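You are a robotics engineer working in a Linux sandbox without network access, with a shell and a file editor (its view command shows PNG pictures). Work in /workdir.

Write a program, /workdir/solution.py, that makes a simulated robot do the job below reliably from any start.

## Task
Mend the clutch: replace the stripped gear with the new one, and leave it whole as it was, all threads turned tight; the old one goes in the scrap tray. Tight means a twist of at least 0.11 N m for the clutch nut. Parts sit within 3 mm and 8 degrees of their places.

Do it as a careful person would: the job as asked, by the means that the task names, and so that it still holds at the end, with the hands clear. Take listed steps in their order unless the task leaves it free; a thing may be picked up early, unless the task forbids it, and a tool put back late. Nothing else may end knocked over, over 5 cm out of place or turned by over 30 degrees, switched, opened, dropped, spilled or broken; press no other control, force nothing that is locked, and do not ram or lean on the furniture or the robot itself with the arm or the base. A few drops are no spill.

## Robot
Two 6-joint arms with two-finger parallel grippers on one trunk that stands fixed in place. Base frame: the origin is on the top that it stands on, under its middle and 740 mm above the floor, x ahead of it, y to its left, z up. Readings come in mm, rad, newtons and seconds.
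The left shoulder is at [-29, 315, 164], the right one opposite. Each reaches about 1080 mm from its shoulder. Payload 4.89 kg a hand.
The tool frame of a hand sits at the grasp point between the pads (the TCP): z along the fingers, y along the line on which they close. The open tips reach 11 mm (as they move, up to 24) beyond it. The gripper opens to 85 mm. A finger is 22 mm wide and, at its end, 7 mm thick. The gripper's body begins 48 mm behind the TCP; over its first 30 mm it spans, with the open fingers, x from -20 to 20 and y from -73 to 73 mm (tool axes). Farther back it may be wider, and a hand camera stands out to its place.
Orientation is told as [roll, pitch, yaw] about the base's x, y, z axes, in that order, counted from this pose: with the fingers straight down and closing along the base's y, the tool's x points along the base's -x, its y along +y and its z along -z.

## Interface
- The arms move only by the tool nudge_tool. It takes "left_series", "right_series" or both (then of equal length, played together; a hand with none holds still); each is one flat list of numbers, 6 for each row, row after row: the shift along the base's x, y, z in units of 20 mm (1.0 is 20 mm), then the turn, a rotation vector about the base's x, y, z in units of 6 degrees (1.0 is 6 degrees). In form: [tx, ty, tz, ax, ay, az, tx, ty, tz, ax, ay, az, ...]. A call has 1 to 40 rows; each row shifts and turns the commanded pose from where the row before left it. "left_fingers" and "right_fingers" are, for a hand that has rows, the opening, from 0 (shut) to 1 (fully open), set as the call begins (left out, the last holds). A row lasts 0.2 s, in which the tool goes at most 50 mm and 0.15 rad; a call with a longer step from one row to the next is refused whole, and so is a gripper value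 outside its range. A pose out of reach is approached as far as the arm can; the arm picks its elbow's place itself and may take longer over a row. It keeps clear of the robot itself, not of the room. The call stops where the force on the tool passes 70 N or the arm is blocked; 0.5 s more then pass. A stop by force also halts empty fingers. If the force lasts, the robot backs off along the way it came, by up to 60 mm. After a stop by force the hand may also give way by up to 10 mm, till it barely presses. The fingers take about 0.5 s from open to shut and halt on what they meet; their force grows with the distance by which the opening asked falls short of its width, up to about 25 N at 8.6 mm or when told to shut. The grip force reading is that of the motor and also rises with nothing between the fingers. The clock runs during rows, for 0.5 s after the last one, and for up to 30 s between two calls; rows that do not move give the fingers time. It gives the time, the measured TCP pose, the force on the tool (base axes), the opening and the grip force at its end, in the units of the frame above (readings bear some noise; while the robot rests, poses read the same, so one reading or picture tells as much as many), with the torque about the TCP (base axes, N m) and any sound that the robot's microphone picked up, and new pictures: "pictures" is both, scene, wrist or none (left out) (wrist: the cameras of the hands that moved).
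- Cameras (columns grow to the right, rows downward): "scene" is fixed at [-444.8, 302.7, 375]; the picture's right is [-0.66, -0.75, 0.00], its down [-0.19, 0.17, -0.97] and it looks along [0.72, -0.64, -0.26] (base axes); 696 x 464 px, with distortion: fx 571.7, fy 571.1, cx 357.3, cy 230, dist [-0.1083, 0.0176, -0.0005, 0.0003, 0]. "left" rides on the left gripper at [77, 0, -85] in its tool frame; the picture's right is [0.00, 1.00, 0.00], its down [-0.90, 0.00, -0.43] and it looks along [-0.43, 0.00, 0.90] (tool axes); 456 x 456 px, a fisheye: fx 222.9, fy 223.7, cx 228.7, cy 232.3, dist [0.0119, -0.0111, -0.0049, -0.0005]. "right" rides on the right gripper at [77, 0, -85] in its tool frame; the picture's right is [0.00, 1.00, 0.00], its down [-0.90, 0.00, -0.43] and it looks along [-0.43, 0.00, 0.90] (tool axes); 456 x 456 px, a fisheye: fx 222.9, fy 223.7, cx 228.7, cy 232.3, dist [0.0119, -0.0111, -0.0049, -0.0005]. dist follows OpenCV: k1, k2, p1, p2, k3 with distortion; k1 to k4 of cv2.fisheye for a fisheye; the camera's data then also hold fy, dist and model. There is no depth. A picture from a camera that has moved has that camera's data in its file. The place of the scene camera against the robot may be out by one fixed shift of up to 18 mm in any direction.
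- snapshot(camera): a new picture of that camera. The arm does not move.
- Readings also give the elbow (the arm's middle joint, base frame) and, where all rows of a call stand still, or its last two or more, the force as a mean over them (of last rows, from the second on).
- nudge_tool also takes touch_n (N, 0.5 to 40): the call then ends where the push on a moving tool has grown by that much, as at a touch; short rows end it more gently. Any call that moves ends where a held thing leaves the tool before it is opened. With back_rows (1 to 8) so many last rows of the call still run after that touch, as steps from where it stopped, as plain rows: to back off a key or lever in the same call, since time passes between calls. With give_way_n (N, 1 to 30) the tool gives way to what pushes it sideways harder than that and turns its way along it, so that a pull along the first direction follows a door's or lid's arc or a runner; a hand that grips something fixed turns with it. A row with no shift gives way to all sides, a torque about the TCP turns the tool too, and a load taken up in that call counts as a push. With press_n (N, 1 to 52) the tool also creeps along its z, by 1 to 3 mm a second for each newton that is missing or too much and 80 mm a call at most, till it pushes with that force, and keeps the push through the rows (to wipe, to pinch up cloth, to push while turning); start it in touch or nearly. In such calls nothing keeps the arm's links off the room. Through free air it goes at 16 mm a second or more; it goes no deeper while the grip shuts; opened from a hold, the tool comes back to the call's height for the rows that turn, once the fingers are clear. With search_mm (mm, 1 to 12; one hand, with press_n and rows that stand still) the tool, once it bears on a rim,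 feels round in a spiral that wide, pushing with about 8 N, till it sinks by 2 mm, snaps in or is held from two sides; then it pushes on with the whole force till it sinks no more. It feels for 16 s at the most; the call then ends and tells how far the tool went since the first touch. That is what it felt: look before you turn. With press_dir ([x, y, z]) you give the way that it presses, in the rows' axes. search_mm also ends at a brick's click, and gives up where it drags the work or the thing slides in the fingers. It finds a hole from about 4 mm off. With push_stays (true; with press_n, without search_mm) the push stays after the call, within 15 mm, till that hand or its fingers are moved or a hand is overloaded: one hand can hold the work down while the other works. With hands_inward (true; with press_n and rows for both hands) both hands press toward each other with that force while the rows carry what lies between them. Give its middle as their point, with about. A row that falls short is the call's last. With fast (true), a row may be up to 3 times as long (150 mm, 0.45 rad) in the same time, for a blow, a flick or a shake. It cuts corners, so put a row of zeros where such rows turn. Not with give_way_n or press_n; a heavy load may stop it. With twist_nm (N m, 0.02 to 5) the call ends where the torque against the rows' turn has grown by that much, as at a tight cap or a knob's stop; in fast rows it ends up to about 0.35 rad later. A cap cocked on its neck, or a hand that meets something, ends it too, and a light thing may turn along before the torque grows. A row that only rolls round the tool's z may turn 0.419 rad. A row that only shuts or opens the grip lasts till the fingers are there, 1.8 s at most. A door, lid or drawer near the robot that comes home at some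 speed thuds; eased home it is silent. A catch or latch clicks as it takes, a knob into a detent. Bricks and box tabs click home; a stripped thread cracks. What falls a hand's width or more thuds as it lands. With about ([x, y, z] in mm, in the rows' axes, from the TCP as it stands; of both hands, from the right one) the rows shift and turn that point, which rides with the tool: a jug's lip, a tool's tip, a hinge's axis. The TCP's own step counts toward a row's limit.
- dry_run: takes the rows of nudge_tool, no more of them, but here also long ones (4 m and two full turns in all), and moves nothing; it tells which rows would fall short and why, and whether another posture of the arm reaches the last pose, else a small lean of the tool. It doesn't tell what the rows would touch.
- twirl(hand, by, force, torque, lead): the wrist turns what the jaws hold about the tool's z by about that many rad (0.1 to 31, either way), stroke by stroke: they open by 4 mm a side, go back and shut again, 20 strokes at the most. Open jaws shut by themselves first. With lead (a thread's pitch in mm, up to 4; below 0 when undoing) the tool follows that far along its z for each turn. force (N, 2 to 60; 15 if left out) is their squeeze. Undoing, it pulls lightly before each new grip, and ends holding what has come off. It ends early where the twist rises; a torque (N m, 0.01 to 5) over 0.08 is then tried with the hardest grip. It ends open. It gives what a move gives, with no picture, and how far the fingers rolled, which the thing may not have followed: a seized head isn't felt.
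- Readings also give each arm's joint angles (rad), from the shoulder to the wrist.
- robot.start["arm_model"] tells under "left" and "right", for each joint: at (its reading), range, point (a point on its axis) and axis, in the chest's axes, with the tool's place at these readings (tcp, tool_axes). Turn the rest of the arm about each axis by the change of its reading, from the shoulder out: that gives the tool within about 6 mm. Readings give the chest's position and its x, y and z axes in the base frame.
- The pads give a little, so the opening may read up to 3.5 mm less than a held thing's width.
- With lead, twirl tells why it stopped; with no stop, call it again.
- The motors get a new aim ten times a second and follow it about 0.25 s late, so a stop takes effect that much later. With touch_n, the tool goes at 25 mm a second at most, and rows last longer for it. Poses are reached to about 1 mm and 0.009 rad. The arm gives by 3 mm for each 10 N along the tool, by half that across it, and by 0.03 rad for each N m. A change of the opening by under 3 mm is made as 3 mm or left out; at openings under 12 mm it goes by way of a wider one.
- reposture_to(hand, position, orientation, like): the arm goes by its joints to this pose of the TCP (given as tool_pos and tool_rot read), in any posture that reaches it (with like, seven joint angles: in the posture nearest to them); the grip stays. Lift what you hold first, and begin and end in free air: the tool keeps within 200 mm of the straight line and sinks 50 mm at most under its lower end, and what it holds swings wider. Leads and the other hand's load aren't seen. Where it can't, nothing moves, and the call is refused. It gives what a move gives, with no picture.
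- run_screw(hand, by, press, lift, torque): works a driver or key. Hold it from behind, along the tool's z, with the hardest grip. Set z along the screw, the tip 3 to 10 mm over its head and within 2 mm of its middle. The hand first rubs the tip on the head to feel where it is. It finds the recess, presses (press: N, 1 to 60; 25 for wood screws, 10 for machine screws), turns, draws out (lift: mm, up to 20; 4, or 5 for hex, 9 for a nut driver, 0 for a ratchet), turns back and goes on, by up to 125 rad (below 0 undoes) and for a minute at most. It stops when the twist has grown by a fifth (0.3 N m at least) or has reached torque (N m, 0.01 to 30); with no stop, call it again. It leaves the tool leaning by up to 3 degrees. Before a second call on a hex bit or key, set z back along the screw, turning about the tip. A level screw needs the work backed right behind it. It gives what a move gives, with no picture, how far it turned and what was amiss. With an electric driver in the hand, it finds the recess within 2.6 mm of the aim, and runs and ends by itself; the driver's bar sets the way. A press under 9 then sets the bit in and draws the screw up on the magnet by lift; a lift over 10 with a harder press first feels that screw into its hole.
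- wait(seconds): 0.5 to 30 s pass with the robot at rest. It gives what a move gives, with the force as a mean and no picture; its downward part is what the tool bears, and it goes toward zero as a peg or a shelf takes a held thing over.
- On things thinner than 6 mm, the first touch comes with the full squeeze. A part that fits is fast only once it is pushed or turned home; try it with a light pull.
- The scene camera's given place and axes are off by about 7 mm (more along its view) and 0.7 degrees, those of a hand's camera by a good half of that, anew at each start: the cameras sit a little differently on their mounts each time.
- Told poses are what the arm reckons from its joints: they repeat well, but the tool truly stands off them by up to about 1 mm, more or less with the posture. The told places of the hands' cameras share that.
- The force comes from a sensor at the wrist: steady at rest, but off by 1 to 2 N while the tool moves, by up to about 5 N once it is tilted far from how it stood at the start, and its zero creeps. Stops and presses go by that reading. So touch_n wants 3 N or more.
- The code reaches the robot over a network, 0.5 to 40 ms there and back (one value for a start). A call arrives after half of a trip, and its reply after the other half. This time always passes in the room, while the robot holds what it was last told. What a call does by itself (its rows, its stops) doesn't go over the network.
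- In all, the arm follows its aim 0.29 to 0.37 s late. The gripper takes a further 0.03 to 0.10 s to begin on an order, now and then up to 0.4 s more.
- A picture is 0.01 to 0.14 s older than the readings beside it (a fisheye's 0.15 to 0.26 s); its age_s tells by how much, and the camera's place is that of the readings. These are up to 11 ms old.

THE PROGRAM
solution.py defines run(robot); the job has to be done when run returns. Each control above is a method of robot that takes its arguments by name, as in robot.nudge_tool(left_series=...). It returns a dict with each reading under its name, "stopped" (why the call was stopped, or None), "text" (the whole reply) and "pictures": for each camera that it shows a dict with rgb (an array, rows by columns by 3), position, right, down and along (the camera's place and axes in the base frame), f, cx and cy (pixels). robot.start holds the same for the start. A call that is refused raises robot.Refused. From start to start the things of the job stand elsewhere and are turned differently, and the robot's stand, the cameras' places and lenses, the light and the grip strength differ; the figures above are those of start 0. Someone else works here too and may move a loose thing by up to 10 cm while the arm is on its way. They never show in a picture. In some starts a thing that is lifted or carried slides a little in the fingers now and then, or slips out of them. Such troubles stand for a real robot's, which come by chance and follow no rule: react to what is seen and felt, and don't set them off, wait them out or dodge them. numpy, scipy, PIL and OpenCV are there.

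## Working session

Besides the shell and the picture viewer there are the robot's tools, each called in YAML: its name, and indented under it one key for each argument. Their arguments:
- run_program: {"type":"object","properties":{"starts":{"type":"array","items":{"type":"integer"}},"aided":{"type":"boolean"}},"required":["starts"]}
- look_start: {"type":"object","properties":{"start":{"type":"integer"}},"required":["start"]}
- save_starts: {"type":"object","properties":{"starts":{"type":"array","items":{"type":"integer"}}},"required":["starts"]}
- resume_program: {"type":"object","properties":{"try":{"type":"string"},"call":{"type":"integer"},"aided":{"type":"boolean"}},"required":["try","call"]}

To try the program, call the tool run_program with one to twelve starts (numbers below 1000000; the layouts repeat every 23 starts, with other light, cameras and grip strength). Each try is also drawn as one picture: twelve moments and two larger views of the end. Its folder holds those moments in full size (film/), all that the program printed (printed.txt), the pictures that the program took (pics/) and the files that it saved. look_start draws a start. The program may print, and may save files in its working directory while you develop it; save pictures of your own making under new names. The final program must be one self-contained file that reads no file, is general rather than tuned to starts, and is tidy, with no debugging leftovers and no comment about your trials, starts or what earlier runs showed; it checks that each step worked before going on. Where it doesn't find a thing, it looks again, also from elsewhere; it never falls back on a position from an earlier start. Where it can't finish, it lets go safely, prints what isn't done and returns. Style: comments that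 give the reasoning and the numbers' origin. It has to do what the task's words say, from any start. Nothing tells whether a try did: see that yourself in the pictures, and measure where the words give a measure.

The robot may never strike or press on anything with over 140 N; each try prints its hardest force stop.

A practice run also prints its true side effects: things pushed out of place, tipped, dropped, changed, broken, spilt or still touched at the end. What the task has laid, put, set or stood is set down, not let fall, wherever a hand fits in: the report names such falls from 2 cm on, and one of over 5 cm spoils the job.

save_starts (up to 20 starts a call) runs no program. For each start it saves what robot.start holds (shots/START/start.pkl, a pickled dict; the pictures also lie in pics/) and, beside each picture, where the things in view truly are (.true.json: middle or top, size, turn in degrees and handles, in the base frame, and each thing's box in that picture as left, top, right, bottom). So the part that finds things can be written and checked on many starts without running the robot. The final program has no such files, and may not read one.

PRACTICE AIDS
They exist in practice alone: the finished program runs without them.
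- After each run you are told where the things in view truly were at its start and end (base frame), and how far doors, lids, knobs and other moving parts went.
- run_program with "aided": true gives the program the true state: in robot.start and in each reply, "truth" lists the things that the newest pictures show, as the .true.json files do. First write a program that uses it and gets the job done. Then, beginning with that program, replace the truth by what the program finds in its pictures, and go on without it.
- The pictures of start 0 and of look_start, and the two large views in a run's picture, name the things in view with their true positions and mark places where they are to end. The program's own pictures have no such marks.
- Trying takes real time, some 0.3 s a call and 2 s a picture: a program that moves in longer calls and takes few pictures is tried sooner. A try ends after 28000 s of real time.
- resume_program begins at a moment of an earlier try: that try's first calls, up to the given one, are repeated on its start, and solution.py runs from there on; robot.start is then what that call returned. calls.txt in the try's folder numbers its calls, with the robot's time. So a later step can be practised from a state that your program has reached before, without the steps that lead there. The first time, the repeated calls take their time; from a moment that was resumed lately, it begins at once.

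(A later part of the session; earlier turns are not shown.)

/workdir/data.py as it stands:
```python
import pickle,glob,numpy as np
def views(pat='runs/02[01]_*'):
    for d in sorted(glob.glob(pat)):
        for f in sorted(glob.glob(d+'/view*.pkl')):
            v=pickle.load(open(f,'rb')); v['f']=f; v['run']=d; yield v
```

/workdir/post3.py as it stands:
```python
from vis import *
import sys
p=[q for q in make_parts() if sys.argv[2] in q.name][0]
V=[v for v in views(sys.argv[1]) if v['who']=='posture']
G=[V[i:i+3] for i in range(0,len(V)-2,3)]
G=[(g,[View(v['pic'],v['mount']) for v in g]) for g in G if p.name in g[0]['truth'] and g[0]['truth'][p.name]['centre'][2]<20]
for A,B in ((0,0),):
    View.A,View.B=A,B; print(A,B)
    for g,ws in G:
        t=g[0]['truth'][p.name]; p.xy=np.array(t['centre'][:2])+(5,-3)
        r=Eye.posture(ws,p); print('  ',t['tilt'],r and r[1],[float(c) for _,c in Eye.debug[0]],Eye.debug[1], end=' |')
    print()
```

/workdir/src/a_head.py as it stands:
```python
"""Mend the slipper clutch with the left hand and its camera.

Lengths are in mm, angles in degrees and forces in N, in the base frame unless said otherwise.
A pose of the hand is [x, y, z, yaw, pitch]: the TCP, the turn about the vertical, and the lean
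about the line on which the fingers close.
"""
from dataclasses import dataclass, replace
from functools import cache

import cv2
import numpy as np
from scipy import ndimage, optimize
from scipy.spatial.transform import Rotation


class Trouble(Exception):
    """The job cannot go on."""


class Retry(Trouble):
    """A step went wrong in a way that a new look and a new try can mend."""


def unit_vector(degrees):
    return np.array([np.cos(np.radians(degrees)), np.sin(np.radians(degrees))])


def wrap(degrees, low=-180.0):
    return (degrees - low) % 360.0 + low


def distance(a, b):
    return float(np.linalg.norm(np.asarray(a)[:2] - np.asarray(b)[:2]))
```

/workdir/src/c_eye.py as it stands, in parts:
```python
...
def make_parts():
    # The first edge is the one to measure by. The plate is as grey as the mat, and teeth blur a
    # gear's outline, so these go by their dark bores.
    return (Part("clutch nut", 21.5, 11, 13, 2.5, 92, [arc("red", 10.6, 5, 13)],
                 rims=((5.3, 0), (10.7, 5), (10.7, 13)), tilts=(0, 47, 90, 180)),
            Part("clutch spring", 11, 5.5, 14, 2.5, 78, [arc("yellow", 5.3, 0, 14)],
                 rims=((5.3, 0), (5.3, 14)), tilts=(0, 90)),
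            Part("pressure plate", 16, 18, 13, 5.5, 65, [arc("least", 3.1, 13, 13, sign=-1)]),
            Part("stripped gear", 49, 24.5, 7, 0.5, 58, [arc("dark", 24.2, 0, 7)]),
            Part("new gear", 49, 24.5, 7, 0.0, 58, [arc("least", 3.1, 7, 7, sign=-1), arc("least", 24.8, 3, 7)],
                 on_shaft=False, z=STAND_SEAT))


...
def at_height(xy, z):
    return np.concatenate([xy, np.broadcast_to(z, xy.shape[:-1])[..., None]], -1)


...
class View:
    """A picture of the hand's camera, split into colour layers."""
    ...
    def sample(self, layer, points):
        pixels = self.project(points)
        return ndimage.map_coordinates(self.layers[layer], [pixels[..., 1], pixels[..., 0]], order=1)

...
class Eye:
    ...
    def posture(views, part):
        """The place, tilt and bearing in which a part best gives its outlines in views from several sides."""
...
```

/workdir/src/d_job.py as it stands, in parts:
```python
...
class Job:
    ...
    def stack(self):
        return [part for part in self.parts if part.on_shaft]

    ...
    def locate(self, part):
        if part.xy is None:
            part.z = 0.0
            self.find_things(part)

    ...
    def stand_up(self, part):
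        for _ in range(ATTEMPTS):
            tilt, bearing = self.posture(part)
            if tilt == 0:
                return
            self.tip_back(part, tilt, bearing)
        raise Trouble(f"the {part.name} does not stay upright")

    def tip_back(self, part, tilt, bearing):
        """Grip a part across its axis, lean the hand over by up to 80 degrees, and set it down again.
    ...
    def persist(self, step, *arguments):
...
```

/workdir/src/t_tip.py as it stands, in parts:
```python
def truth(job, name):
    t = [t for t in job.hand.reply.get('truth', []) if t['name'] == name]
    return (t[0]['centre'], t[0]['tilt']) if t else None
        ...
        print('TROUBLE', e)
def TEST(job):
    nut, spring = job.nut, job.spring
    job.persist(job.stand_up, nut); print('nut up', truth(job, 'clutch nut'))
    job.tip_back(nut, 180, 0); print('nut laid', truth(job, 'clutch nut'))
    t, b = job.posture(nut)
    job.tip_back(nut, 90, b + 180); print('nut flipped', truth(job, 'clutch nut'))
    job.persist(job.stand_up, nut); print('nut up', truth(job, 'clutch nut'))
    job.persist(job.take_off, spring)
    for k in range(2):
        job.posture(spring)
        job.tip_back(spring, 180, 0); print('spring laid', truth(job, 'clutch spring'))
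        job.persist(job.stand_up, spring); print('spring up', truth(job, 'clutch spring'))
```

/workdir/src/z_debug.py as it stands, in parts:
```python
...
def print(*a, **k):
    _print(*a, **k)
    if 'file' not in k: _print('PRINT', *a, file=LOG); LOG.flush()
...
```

```bash
cd /workdir && sed -i 's/rims=((5.3, 0), (10.7, 5), (10.7, 13)), tilts=(0, 47, 90, 180)/rims=((5.3, 0), (10.7, 5.4), (10.7, 13)), tilts=(0, 45, 90, 180)/' src/c_eye.py && python post3.py runs/027_start10 nut && python - <<'E'
s=open('src/t_tip.py').read()
s=s[:s.index('def TEST')]+'''def TEST(job):
    nut, spring = job.nut, job.spring
    def lay(part):
        job.locate(part); t, b = job.posture(part)
        if t == 0: job.tip_back(part, 180, 0)
    def flip(part):
        job.locate(part); t, b = job.posture(part)
        if t == 90: job.tip_back(part, 90, b + 180)
    def up(part):
        job.locate(part); job.stand_up(part)
    job.persist(job.take_off, spring)
    for k in range(3):
        job.persist(lay, spring); print('spring laid', truth(job, 'clutch spring'))
        job.persist(up, spring); print('spring up', truth(job, 'clutch spring'))
    job.persist(lay, nut); print('nut laid', truth(job, 'clutch nut'))
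    job.persist(flip, nut); print('nut flipped', truth(job, 'clutch nut'))
    job.persist(up, nut); print('nut up', truth(job, 'clutch nut'))
'''
open('src/t_tip.py','w').write(s)
E
cat src/a_head.py src/b_hand.py src/c_eye.py src/d_job.py src/z_debug.py src/t_mount.py src/t_tip.py > solution.py; grep "MOVED" runs/028_start10/log.txt | cut -c1-200
```

```text
0 0
   0 0 [3.6, 16.7, 32.7, 51.4] [ 0.23 -0.01] |   47 45 [14.5, 5.4, 23.9, 60.0] [0.29 0.14] |   0 0 [5.1, 18.5, 34.2, 46.7] [0.28 0.09] |   90 90 [27.7, 24.5, 5.3, 78.9] [0.28 0.18] |   180 180 [41.0, 47.3, 64.4, 7.9] [0.38 0.01] |   0 0 [7.7, 16.4, 34.2, 47.8] [0.38 0.09] |   0 0 [2.4, 15.7, 30.6, 52.7] [0.18 0.01] |   90 90 [26.1, 22.7, 5.3, 76.8] [0.29 0.11] |   0 0 [5.8, 17.6, 32.7, 48.2] [0.3  0.15] |   47 45 [13.4, 4.7, 22.7, 59.6] [0.27 0.22] |   0 0 [7.1, 20.3, 36.7, 43.0] [0.35 0.09] |   47 45 [11.8, 6.1, 23.0, 55.6] [0.31 0.28] |
      MOVED clutch nut [69.0, -179.0, 7.0] -> [82.0, -190.0, 7.0] rel [-0.8, 0.2, 19.5] -> [30.6, 1.1, 119.4] tilt 1 0 yaw 20.0 35.0
```

resume_program:
  try: "024_start10"
  call: 311
  aided: true

```text
start 10: the program ran to its end; ended at 990 s after 940 calls; force stops 0; side effects: none; picture: runs/029_start10/film.png
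truly, at the start (base frame, mm): drive unit middle [162.0, -200.0, 51.0], turned -85.0 degrees; new gear middle [34.0, -288.0, 17.0], turned -60.0 degrees; pressure plate middle [163.0, -202.0, 71.0], turned -85.0 degrees; clutch spring middle [163.0, -202.0, 85.0], turned -85.0 degrees; clutch nut middle [163.0, -202.0, 98.0], turned -85.0 degrees; stripped gear middle [163.0, -202.0, 62.0], turned -85.0 degrees; scrap tray top [150.0, -25.0, 4.0], turned -90.0 degrees; leaflet middle [375.0, -140.0, 133.0], turned -84.0 degrees; scrap tray middle [150.0, -25.0, 11.0], turned -90.0 degrees
truly, at the end (base frame, mm): drive unit middle [165.0, -201.0, 51.0], turned -83.0 degrees; new gear middle [165.0, -203.0, 62.0], turned -88.0 degrees; pressure plate middle [165.0, -203.0, 72.0], turned -80.0 degrees; clutch spring middle [110.0, -221.0, 7.0], turned 7.0 degrees; clutch nut middle [117.0, -115.0, 11.0], turned 124.0 degrees; stripped gear middle [152.0, -26.0, 8.0], turned 5.0 degrees; scrap tray top [150.0, -25.0, 4.0], turned -90.0 degrees; scrap tray middle [150.0, -25.0, 11.0], turned -90.0 degrees; gear stand middle [27.0, -298.0, 9.0], turned -62.0 degrees; leaflet middle [375.0, -140.0, 133.0], turned -84.0 degrees; yellow plug middle [130.0, 253.0, 5.0], turned -90.0 degrees; green plug middle [60.0, 253.0, 5.0], turned -90.0 degrees; blue plug middle [-10.0, 253.0, 5.0], turned -90.0 degrees; black plug middle [95.0, 289.0, 5.0], turned 90.0 degrees
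spring laid ([109.0, -220.0, 6.0], 90)
spring up ([109.0, -222.0, 7.0], 0)
spring laid ([106.0, -220.0, 6.0], 90)
spring up ([106.0, -221.0, 7.0], 0)
spring laid ([108.0, -221.0, 6.0], 90)
spring up ([110.0, -221.0, 7.0], 0)
nut laid ([117.0, -115.0, 11.0], 90)
TROUBLE the clutch nut lies where the fingers cannot stand it up
```

```bash
cd /workdir && grep "= posture\|PRINT\|MOVED" runs/029_start10/log.txt | sed 's/\.0\b//g' | cut -c1-160 | head -60; grep -c dry_run runs/029_start10/calls.txt
```

```text
   = posture clutch spring [  99.5 -130.1] [   0. 1835.] ([(0, (8.3)), (90, (29.8))], array([ 0.39, -0.07]))
      MOVED clutch spring [99, -130, 7] -> [109, -220, 34] rel [-4.9, 0.1, 19.6] -> [-4.3, 0.1, 19.6] tilt 0 78 yaw -103 -68
      MOVED clutch spring [108, -221, 16] -> [109, -220, 6] rel [-4.8, 0.2, 18.9] -> [-14, 0, 22.7] tilt 78 90 yaw -68 -71
PRINT spring laid ([109, -220, 6], 90)
   = posture clutch spring [ 109.3 -219.8] [90. 17.] ([(0, (23.8)), (90, (13.2))], array([ 0.53, -0.45]))
   = posture clutch spring [ 100.  -130.3] [ 90. 167.] ([(0, (25.6)), (90, (10.7))], array([ 0.45, -0.59]))
      MOVED clutch spring [100, -130, 6] -> [99, -131, 6] rel [-1.9, 1.4, 20.2] -> [-1.1, 0.2, 20.2] tilt 90 93 yaw -100 -103
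      MOVED clutch spring [99, -131, 6] -> [109, -223, 36] rel [-1.1, 0.2, 20.2] -> [-1.6, -0, 20.1] tilt 93 16 yaw -103 130
      MOVED clutch spring [109, -223, 20] -> [94, -227, 6] rel [-1.6, 0.3, 19.9] -> [-19.9, -1.1, 9.9] tilt 16 90 yaw 130 104
   = posture clutch spring [  94.5 -227. ] [90. 16.] ([(0, (28.8)), (90, (12.3))], array([ 0.5, -0.9]))
   = posture clutch spring [  99.9 -131.6] [ 90. 167.] ([(0, (37.1)), (90, (15.2))], array([ 0.57, -0.73]))
      MOVED clutch spring [100, -131, 6] -> [111, -222, 33] rel [-3.6, -0.4, 20.6] -> [-4.1, 0.2, 21] tilt 89 13 yaw 77 -64
      MOVED clutch spring [110, -222, 15] -> [109, -222, 7] rel [-4.2, 0, 20.4] -> [-12.4, -0, 22.6] tilt 13 0 yaw -63 -64
   = posture clutch spring [ 109.4 -221.2] [  0. -30.] ([(0, (7.2)), (90, (33.2))], array([0.35, 0.11]))
PRINT spring up ([109, -222, 7], 0)
   = posture clutch spring [ 109.4 -221.4] [    0. -2470.] ([(0, (5.7)), (90, (33.5))], array([0.31, 0.18]))
      MOVED clutch spring [109, -222, 7] -> [108, -219, 34] rel [-4.4, -0.2, 19.5] -> [-4.4, 0.3, 18.8] tilt 1 78 yaw -64 116
      MOVED clutch spring [107, -220, 17] -> [106, -220, 6] rel [-4.2, 0.5, 19] -> [-15.3, 0.2, 21.4] tilt 77 90 yaw 116 110
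PRINT spring laid ([106, -220, 6], 90)
   = posture clutch spring [ 107.  -219.5] [90. 24.] ([(0, (31.8)), (90, (10.6))], array([ 0.45, -0.62]))
   = posture clutch spring [ 100.2 -129.4] [ 90. 168.] ([(0, (29.9)), (90, (10.7))], array([ 0.45, -0.72]))
      MOVED clutch spring [101, -128, 7] -> [107, -220, 34] rel [-3.6, 0.4, 19.6] -> [-3.9, -0.2, 19.9] tilt 89 12 yaw 78 -34
      MOVED gear stand [30, -294, 9] -> [28, -296, 8] rel [-46.9, 43.6, -69] -> [-46.3, 44.6, -71.2] tilt 0 0 yaw -61 -62
      MOVED clutch spring [107, -220, 16] -> [106, -221, 7] rel [-4, -0.2, 19.8] -> [-13.2, 0.7, 22.1] tilt 12 0 yaw -34 -35
   = posture clutch spring [ 106.3 -220.3] [ 0. 75.] ([(0, (6.6)), (90, (30))], array([ 0.33, -0.01]))
PRINT spring up ([106, -221, 7], 0)
   = posture clutch spring [ 106.3 -220.1] [    0. -2450.] ([(0, (7.4)), (90, (31.2))], array([0.35, 0.06]))
      MOVED clutch spring [106, -220, 7] -> [109, -220, 34] rel [-4.1, -0.3, 19.8] -> [-4.4, 0.1, 18.9] tilt 0 78 yaw -35 147
      MOVED clutch spring [109, -220, 17] -> [108, -221, 6] rel [-4.1, -0, 18.9] -> [-15, 0.6, 21.5] tilt 78 90 yaw 148 110
PRINT spring laid ([108, -221, 6], 90)
   = posture clutch spring [ 108.5 -220.5] [ 90. 203.] ([(0, (27.5)), (90, (12.5))], array([ 0.51, -0.51]))
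      MOVED clutch spring [109, -222, 6] -> [110, -221, 34] rel [-3.3, -0.2, 21.1] -> [-3.3, -0.3, 21.4] tilt 88 10 yaw 121 7
      MOVED clutch spring [109, -221, 16] -> [110, -221, 7] rel [-4.1, -0.6, 21.4] -> [-12.9, 0.2, 24.7] tilt 10 0 yaw 7 7
   = posture clutch spring [ 110.5 -220.8] [   0. 3030.] ([(0, (7.4)), (90, (32))], array([0.37, 0.05]))
PRINT spring up ([110, -221, 7], 0)
   = posture clutch nut [  69.9 -179. ] [   0. 1925.] ([(0, (4.7)), (45, (17.9)), (90, (34.2)), (180, (47.3))], array([0.27, 0.05]))
      MOVED clutch nut [69, -180, 7] -> [119, -111, 40] rel [1.7, 0.3, 19.2] -> [1.9, 0.6, 19.2] tilt 2 78 yaw 20 115
      MOVED clutch nut [119, -111, 16] -> [117, -115, 11] rel [1.7, 0.3, 19.6] -> [-4.6, 2.5, 17.7] tilt 78 90 yaw 115 124
PRINT nut laid ([117, -115, 11], 90)
   = posture clutch nut [ 118.3 -114.1] [ 90. 215.] ([(0, (26.4)), (45, (22.6)), (90, (5.5)), (180, (72.6))], array([0.29, 0.09]))
PRINT TROUBLE the clutch nut lies where the fingers cannot stand it up
816
```

```bash
cd /workdir && cat > foot.py <<'E'
from vis import *
M=pickle.load(open('mounts2.pkl','rb'))
def far_edge(self):
    ys=np.arange(-380,1,5.0); xs=np.arange(200,345,2.0); best=None
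    slopes=np.arange(-0.2,0.201,0.01)
    line=np.stack(np.broadcast_arrays(xs[:,None,None]+slopes[:,None]*(ys+190),ys),-1)
    rise=np.clip(self.sample('least',at_height(line+(5,0),0.))-self.sample('least',at_height(line-(5,0),0.)),-0.2,0.2).mean(-1)
    i,j=np.unravel_index(rise.argmax(),rise.shape); return xs[i],slopes[j],rise[i,j]
for v in list(views('runs/021_*'))+list(views('runs/024_*')):
    if v['who'] in('survey',) and v['p'][2]>320 and 'leaflet' in v['truth'] and (v['f'].endswith('009.pkl') or v['f'].endswith('017.pkl') and 'start1/' in v['f']) or (v['run'] in M and v['f'].endswith('001.pkl')):
        w=View(v['pic'],M.get(v['run'],v.get('mount'))); x,s,r=far_edge(w)
        t=v['truth']['leaflet']; n=unit_vector(t['yaw']+90); f=np.array(t['centre'][:2])-96.5*n; d=unit_vector(t['yaw'])
        tx=lambda y:f[0]+(y-f[1])*d[0]/d[1]
        ya,yb=max(f[1]-210,-400),min(f[1]+210,0)
        print(v['run'][5:],round(r,2),'found',[round(x+s*(y+190)) for y in (ya,yb)],'true',[round(tx(y)) for y in (ya,yb)])
E
python foot.py
```

```text
021_start28 0.16 found [326, 326] true [320, 320]
021_start29 0.17 found [269, 320] true [266, 318]
021_start30 0.18 found [287, 317] true [285, 311]
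021_start33 0.19 found [305, 265] true [301, 263]
021_start39 0.2 found [295, 323] true [300, 321]
021_start40 0.17 found [342, 338] true [332, 332]
021_start45 0.17 found [334, 323] true [334, 321]
021_start46 0.2 found [299, 280] true [297, 277]
024_start0 0.2 found [297, 275] true [297, 277]
024_start1 0.16 found [266, 219] true [263, 216]
024_start1 0.16 found [268, 212] true [263, 216]
024_start10 0.19 found [248, 248] true [301, 263]
024_start11 0.2 found [300, 314] true [301, 313]
024_start13 0.19 found [293, 300] true [286, 304]
024_start2 0.19 found [287, 276] true [284, 278]
024_start3 0.18 found [289, 274] true [283, 277]
024_start4 0.2 found [322, 326] true [319, 326]
024_start5 0.17 found [316, 326] true [320, 320]
024_start6 0.17 found [267, 322] true [266, 318]
024_start7 0.19 found [273, 315] true [273, 313]
024_start9 0.19 found [271, 245] true [267, 241]
```

```bash
cd /workdir && ls && wc -l src/*.py && cat mk.sh && cat src/a_head.py src/b_hand.py
```

```text
crops.py
data.py
ev.py
ex.py
foot.py
fp.py
geo.py
lib0.py
mk.sh
mont.py
mounts.pkl
mounts2.pkl
mv.sh
pics
plate.py
post.py
post2.py
post3.py
room.py
runs
sheet.py
shots
solution.py
src
start0
summ.py
v
vis.py
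zoom.py
   35 src/a_head.py
  223 src/b_hand.py
   73 src/c_aid.py
  414 src/c_eye.py
  652 src/d_job.py
    1 src/t_mount.py
   29 src/t_slide.py
   32 src/t_tip.py
   64 src/z_debug.py
 1523 total
#!/bin/bash
# mk.sh aid|dev|final
cd /workdir
case $1 in
 aid) cat src/a_head.py src/b_hand.py src/c_aid.py src/d_job.py src/z_debug.py > solution.py;;
 dev) cat src/a_head.py src/b_hand.py src/c_eye.py src/d_job.py src/z_debug.py > solution.py;;
 final) cat src/a_head.py src/b_hand.py src/c_eye.py src/d_job.py > solution.py;;
esac
python -c "import ast;ast.parse(open('solution.py').read())"
"""Mend the slipper clutch with the left hand and its camera.

Lengths are in mm, angles in degrees and forces in N, in the base frame unless said otherwise.
A pose of the hand is [x, y, z, yaw, pitch]: the TCP, the turn about the vertical, and the lean
about the line on which the fingers close.
"""
from dataclasses import dataclass, replace
from functools import cache

import cv2
import numpy as np
from scipy import ndimage, optimize
from scipy.spatial.transform import Rotation


class Trouble(Exception):
    """The job cannot go on."""


class Retry(Trouble):
    """A step went wrong in a way that a new look and a new try can mend."""


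def unit_vector(degrees):
    return np.array([np.cos(np.radians(degrees)), np.sin(np.radians(degrees))])


def wrap(degrees, low=-180.0):
    return (degrees - low) % 360.0 + low


def distance(a, b):
    return float(np.linalg.norm(np.asarray(a)[:2] - np.asarray(b)[:2]))


# ---------------------------------------------------------------------------------------------
# The hands
# ---------------------------------------------------------------------------------------------

FINGERS_DOWN = np.diag([-1.0, 1.0, -1.0])
ROW_UNITS = np.array([20.0, 20.0, 20.0, 6.0, 6.0, 6.0])
STILL = [[0.0] * 6]
# The last joint reads the first joint (52 to 86 degrees over the mat) plus the yaw, and ends at
# 175 degrees either way. That leaves these yaws with 5 degrees to spare.
YAW_MIN, YAW_MAX = -220.0, 80.0
TRAVEL_Z = 152.0                      # a carried part passes 15 mm over the loosened nut
CLEAR_Z = 330.0                       # the fingertips pass 40 mm over the leaflet
OPEN_PLACE = (200.0, -170.0, 220.0)   # far enough from the mast and the right arm for any yaw


def attitude(yaw, pitch=0.0):
    return Rotation.from_euler("xyz", [0.0, pitch, yaw], degrees=True).as_matrix() @ FINGERS_DOWN


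def tip_reach(opening):
    """How far the fingertips stand beyond the TCP; they swing back on an arc as they open."""
    return float(np.interp(opening, [0, 22, 36, 49, 60, 85], [23.8, 24.0, 23.0, 21.0, 19.0, 10.8]))


def raised(pose, by):
    return np.asarray(pose, float) + [0.0, 0.0, by, 0.0, 0.0]


@cache
def hand_points(opening):
    """Points that fill the fingers, the gripper's body, the wrist and the camera, in the tool frame."""
    tip, half = tip_reach(opening), opening / 2
    boxes = [(-11, 11, half, half + 8, tip - 16, tip),
             (-13, 13, half, half + 18, tip - 36, tip - 16),
             (-20, 20, 0, half + 34, -48, tip - 36),
             (-30, 30, 0, 73, -80, -48),
             (-40, 40, 0, 45, -200, -80),
             (30, 100, 0, 24, -100, -62)]
    points = []
    for box in boxes:
        axes = [np.linspace(a, b, int((b - a) // 8) + 2) for a, b in zip(box[::2], box[1::2])]
        side = np.stack(np.meshgrid(*axes), -1).reshape(-1, 3)
        points += [side, side * [1, -1, 1]]
    return np.vstack(points)


def clearance(pose, opening, posts):
    """Least gap, up to 5 mm, between the hand and upright cylinders, each given as (x, y, radius, top)."""
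    points = hand_points(opening) @ attitude(*pose[3:]).T + pose[:3]
    gap = 5.0
    for x, y, radius, top in posts:
        low = points[points[:, 2] < top + gap]
        gap = np.maximum(np.hypot(low[:, 0] - x, low[:, 1] - y) - radius, low[:, 2] - top).min(initial=gap)
    return gap


def park_right_arm(robot):
    """Swing the right arm round its base to the rear: at rest it stands over the mat."""
    start = robot.start
    base = np.array(start["arm_model"]["right"]["point"][0][:2])
    here = np.array(start["right_tool_pos"])
    radius = distance(here, base)
    bearing = np.degrees(np.arctan2(here[1] - base[1], here[0] - base[0]))
    # Stretched to 650 mm, the upper arm leans away from the mat. A bearing of -148 degrees keeps
    # the first joint 10 degrees short of its end.
    count = int(max(abs(bearing + 148) / 3.5, abs(650 - radius) / 30)) + 1
    bearings = np.linspace(bearing, -148.0, count + 1)
    path = np.c_[base + np.linspace(radius, 650.0, count + 1)[:, None] * unit_vector(bearings).T,
                 np.zeros((count + 1, 3)), bearings]
    rise = [[0.0, 0.0, max(CLEAR_Z - here[2], 0.0) / 5, 0.0, 0.0, 0.0]] * 5 + STILL
    rows = np.vstack([rise, np.diff(path, axis=0)]) / ROW_UNITS
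    for first in range(0, len(rows), 40):
        reply = robot.nudge_tool(right_series=rows[first:first + 40].ravel().tolist())
        if reply["stopped"]:
            raise Trouble("the right arm cannot get out of the way")


class Hand:
    """The left hand. Rows shift the commanded pose, which no reading tells, so it is kept here."""

    def __init__(self, robot):
        self.robot = robot
        self.reply = robot.start
        self.held_width = None
        self.take_measured()

    @property
    def position(self):
        return np.array(self.reply["left_tool_pos"], float)

    @property
    def axes(self):
        return Rotation.from_euler("xyz", self.reply["left_tool_rot"]).as_matrix() @ FINGERS_DOWN

    @property
    def width(self):
        return self.reply["left_grip_width"]

    @property
    def force(self):
        return np.array(self.reply.get("left_mean force", self.reply["left_wrist_force"]), float)

    @property
    def twist(self):
        return self.reply["left_ft_torque"][2]

    @property
    def pose(self):
        _, pitch, yaw = Rotation.from_matrix(self.aim_axes @ FINGERS_DOWN).as_euler("xyz", degrees=True)
        return np.array([*self.aim, wrap(yaw, YAW_MIN - 30), pitch])

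    def take_measured(self):
        self.aim, self.aim_axes = self.position, self.axes

    def rows_to(self, poses, step, turn=7.5):
        """Rows through the poses, none longer than step (mm) and turn (degrees)."""
        rows, start, place, axes = [], self.pose, self.aim, self.aim_axes
        for goal in np.array(poses, float).reshape(-1, 5):
            change = goal - start
            count = int(max(np.linalg.norm(change[:3]) / step, np.linalg.norm(change[3:]) / turn)) + 1
            for k in range(1, count + 1):
                pose = start + change * k / count
                new_axes = attitude(*pose[3:])
                turning = Rotation.from_matrix(new_axes @ axes.T).as_rotvec(degrees=True)
                rows.append([*(pose[:3] - place), *turning])
                place, axes = pose[:3], new_axes
            start = goal
        return rows

    def play(self, rows, opening=None, picture=False, **options):
        """Run rows of mm and degrees. Tells whether a touch or twist that was asked for ended them."""
        if opening is not None:
            options["left_fingers"] = min(opening / 85.0, 1.0)
            self.held_width = None
        rows = np.array(rows, float)
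        for first in range(0, len(rows), 40):
            batch = rows[first:first + 40]
            last = first + 40 >= len(rows)
            self.reply = self.robot.nudge_tool(left_series=(batch / ROW_UNITS).ravel().tolist(),
                                               pictures="wrist" if picture and last else "none", **options)
            for row in batch:
                self.aim = self.aim + row[:3]
                self.aim_axes = Rotation.from_rotvec(row[3:], degrees=True).as_matrix() @ self.aim_axes
            stopped = self.reply["stopped"] or ""
            short = "out of reach" in self.reply["text"]
            # Poses are reached to about 1 mm; a larger gap means that the aim is not what was thought.
            if stopped or short or "press_n" in options or np.linalg.norm(self.position - self.aim) > 1.5:
                self.take_measured()
            if self.held_width is not None and self.width < self.held_width - 2:
                self.held_width = None
                raise Retry("the part slipped out of the fingers")
            if short:
                raise Retry("the arm fell short of its pose")
            if stopped:
                if " asked" in stopped:
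                    return True
                raise Retry(f"a move was stopped ({stopped})")
        return False

    def go(self, *poses, step=45.0, **options):
        gentle = self.held_width is not None   # brisk turns shift a part in the fingers
        rows = self.rows_to(poses, min(step, 25.0) if gentle else step, 5.0 if gentle else 7.5)
        return self.play(rows, **options)

    def settle(self, pose, within=0.45):
        """Go to a pose and take out what the readings show to be left of the sideways error."""
        self.go(pose)
        for _ in range(3):
            if distance(self.position, pose) < within:
                break
            self.aim = self.position
            self.go(pose)

    def feel_down(self, z, step=1.0):
        """Sink to z or to a touch. Rows of 1 mm stop before a held part slides in the fingers."""
        return self.go(raised(self.pose, z - self.aim[2]), step=step, touch_n=3.0)

    def rise(self, z, step=45.0):
        for _ in range(2):   # after a hard press the aim lies well below the hand
            if self.position[2] < z - 3:
                self.go(raised(self.pose, z - self.aim[2]), step=step)

    def roll_rows(self, degrees, step):
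        count = int(abs(degrees) / step) + 1
        return [[0.0, 0.0, 0.0, 0.0, 0.0, degrees / count]] * count

    def fingers(self, opening):
        self.play(STILL * 3, opening=opening)

    def weigh(self):
        """The load that hangs on the hand, plus the sensor's zero."""
        self.play(STILL * 3)
        return -self.force[2]

    def picture(self):
        """The arm lags by up to 0.37 s and the picture by 0.26 s, so rest before taking it."""
        self.play(STILL, picture=True)
        return self.reply["pictures"]["left"]

    def reaches(self, *poses):
        rows = np.array(self.rows_to(poses, step=2000.0, turn=45.0)) / ROW_UNITS
        return "every row is in reach" in self.robot.dry_run(left_series=rows.ravel().tolist())["text"]

    def way_to(self, pose, then=()):
        """Poses that lead up, across and down to a pose from which `then` can follow, or None."""
        here, pose = self.pose, np.asarray(pose, float)
        if distance(here, pose) < 8 and np.abs(here - pose)[3:].max() < 3:
            ways = [[pose]]
        else:
            up, over = (raised(p, max(TRAVEL_Z - p[2], 0.0)) for p in (here, pose))
            # A hand that leans far over sweeps a wide circle, so it travels upright.
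            out, back = ([p] if p[4] < 30 else [p, p * [1, 1, 1, 1, 0]] for p in (up, over))
            detour = [[*OPEN_PLACE, *p[3:]] for p in (out[-1], back[-1])]
            ways = [[*out, *between, *back[::-1], pose] for between in ([], detour)]
        return next((way for way in ways if self.reaches(*way, *then)), None)

    def travel(self, pose, **options):
        way = self.way_to(pose)
        if way is None:
            raise Retry("the arm finds no way to its next pose")
        self.go(*way, **options)
```

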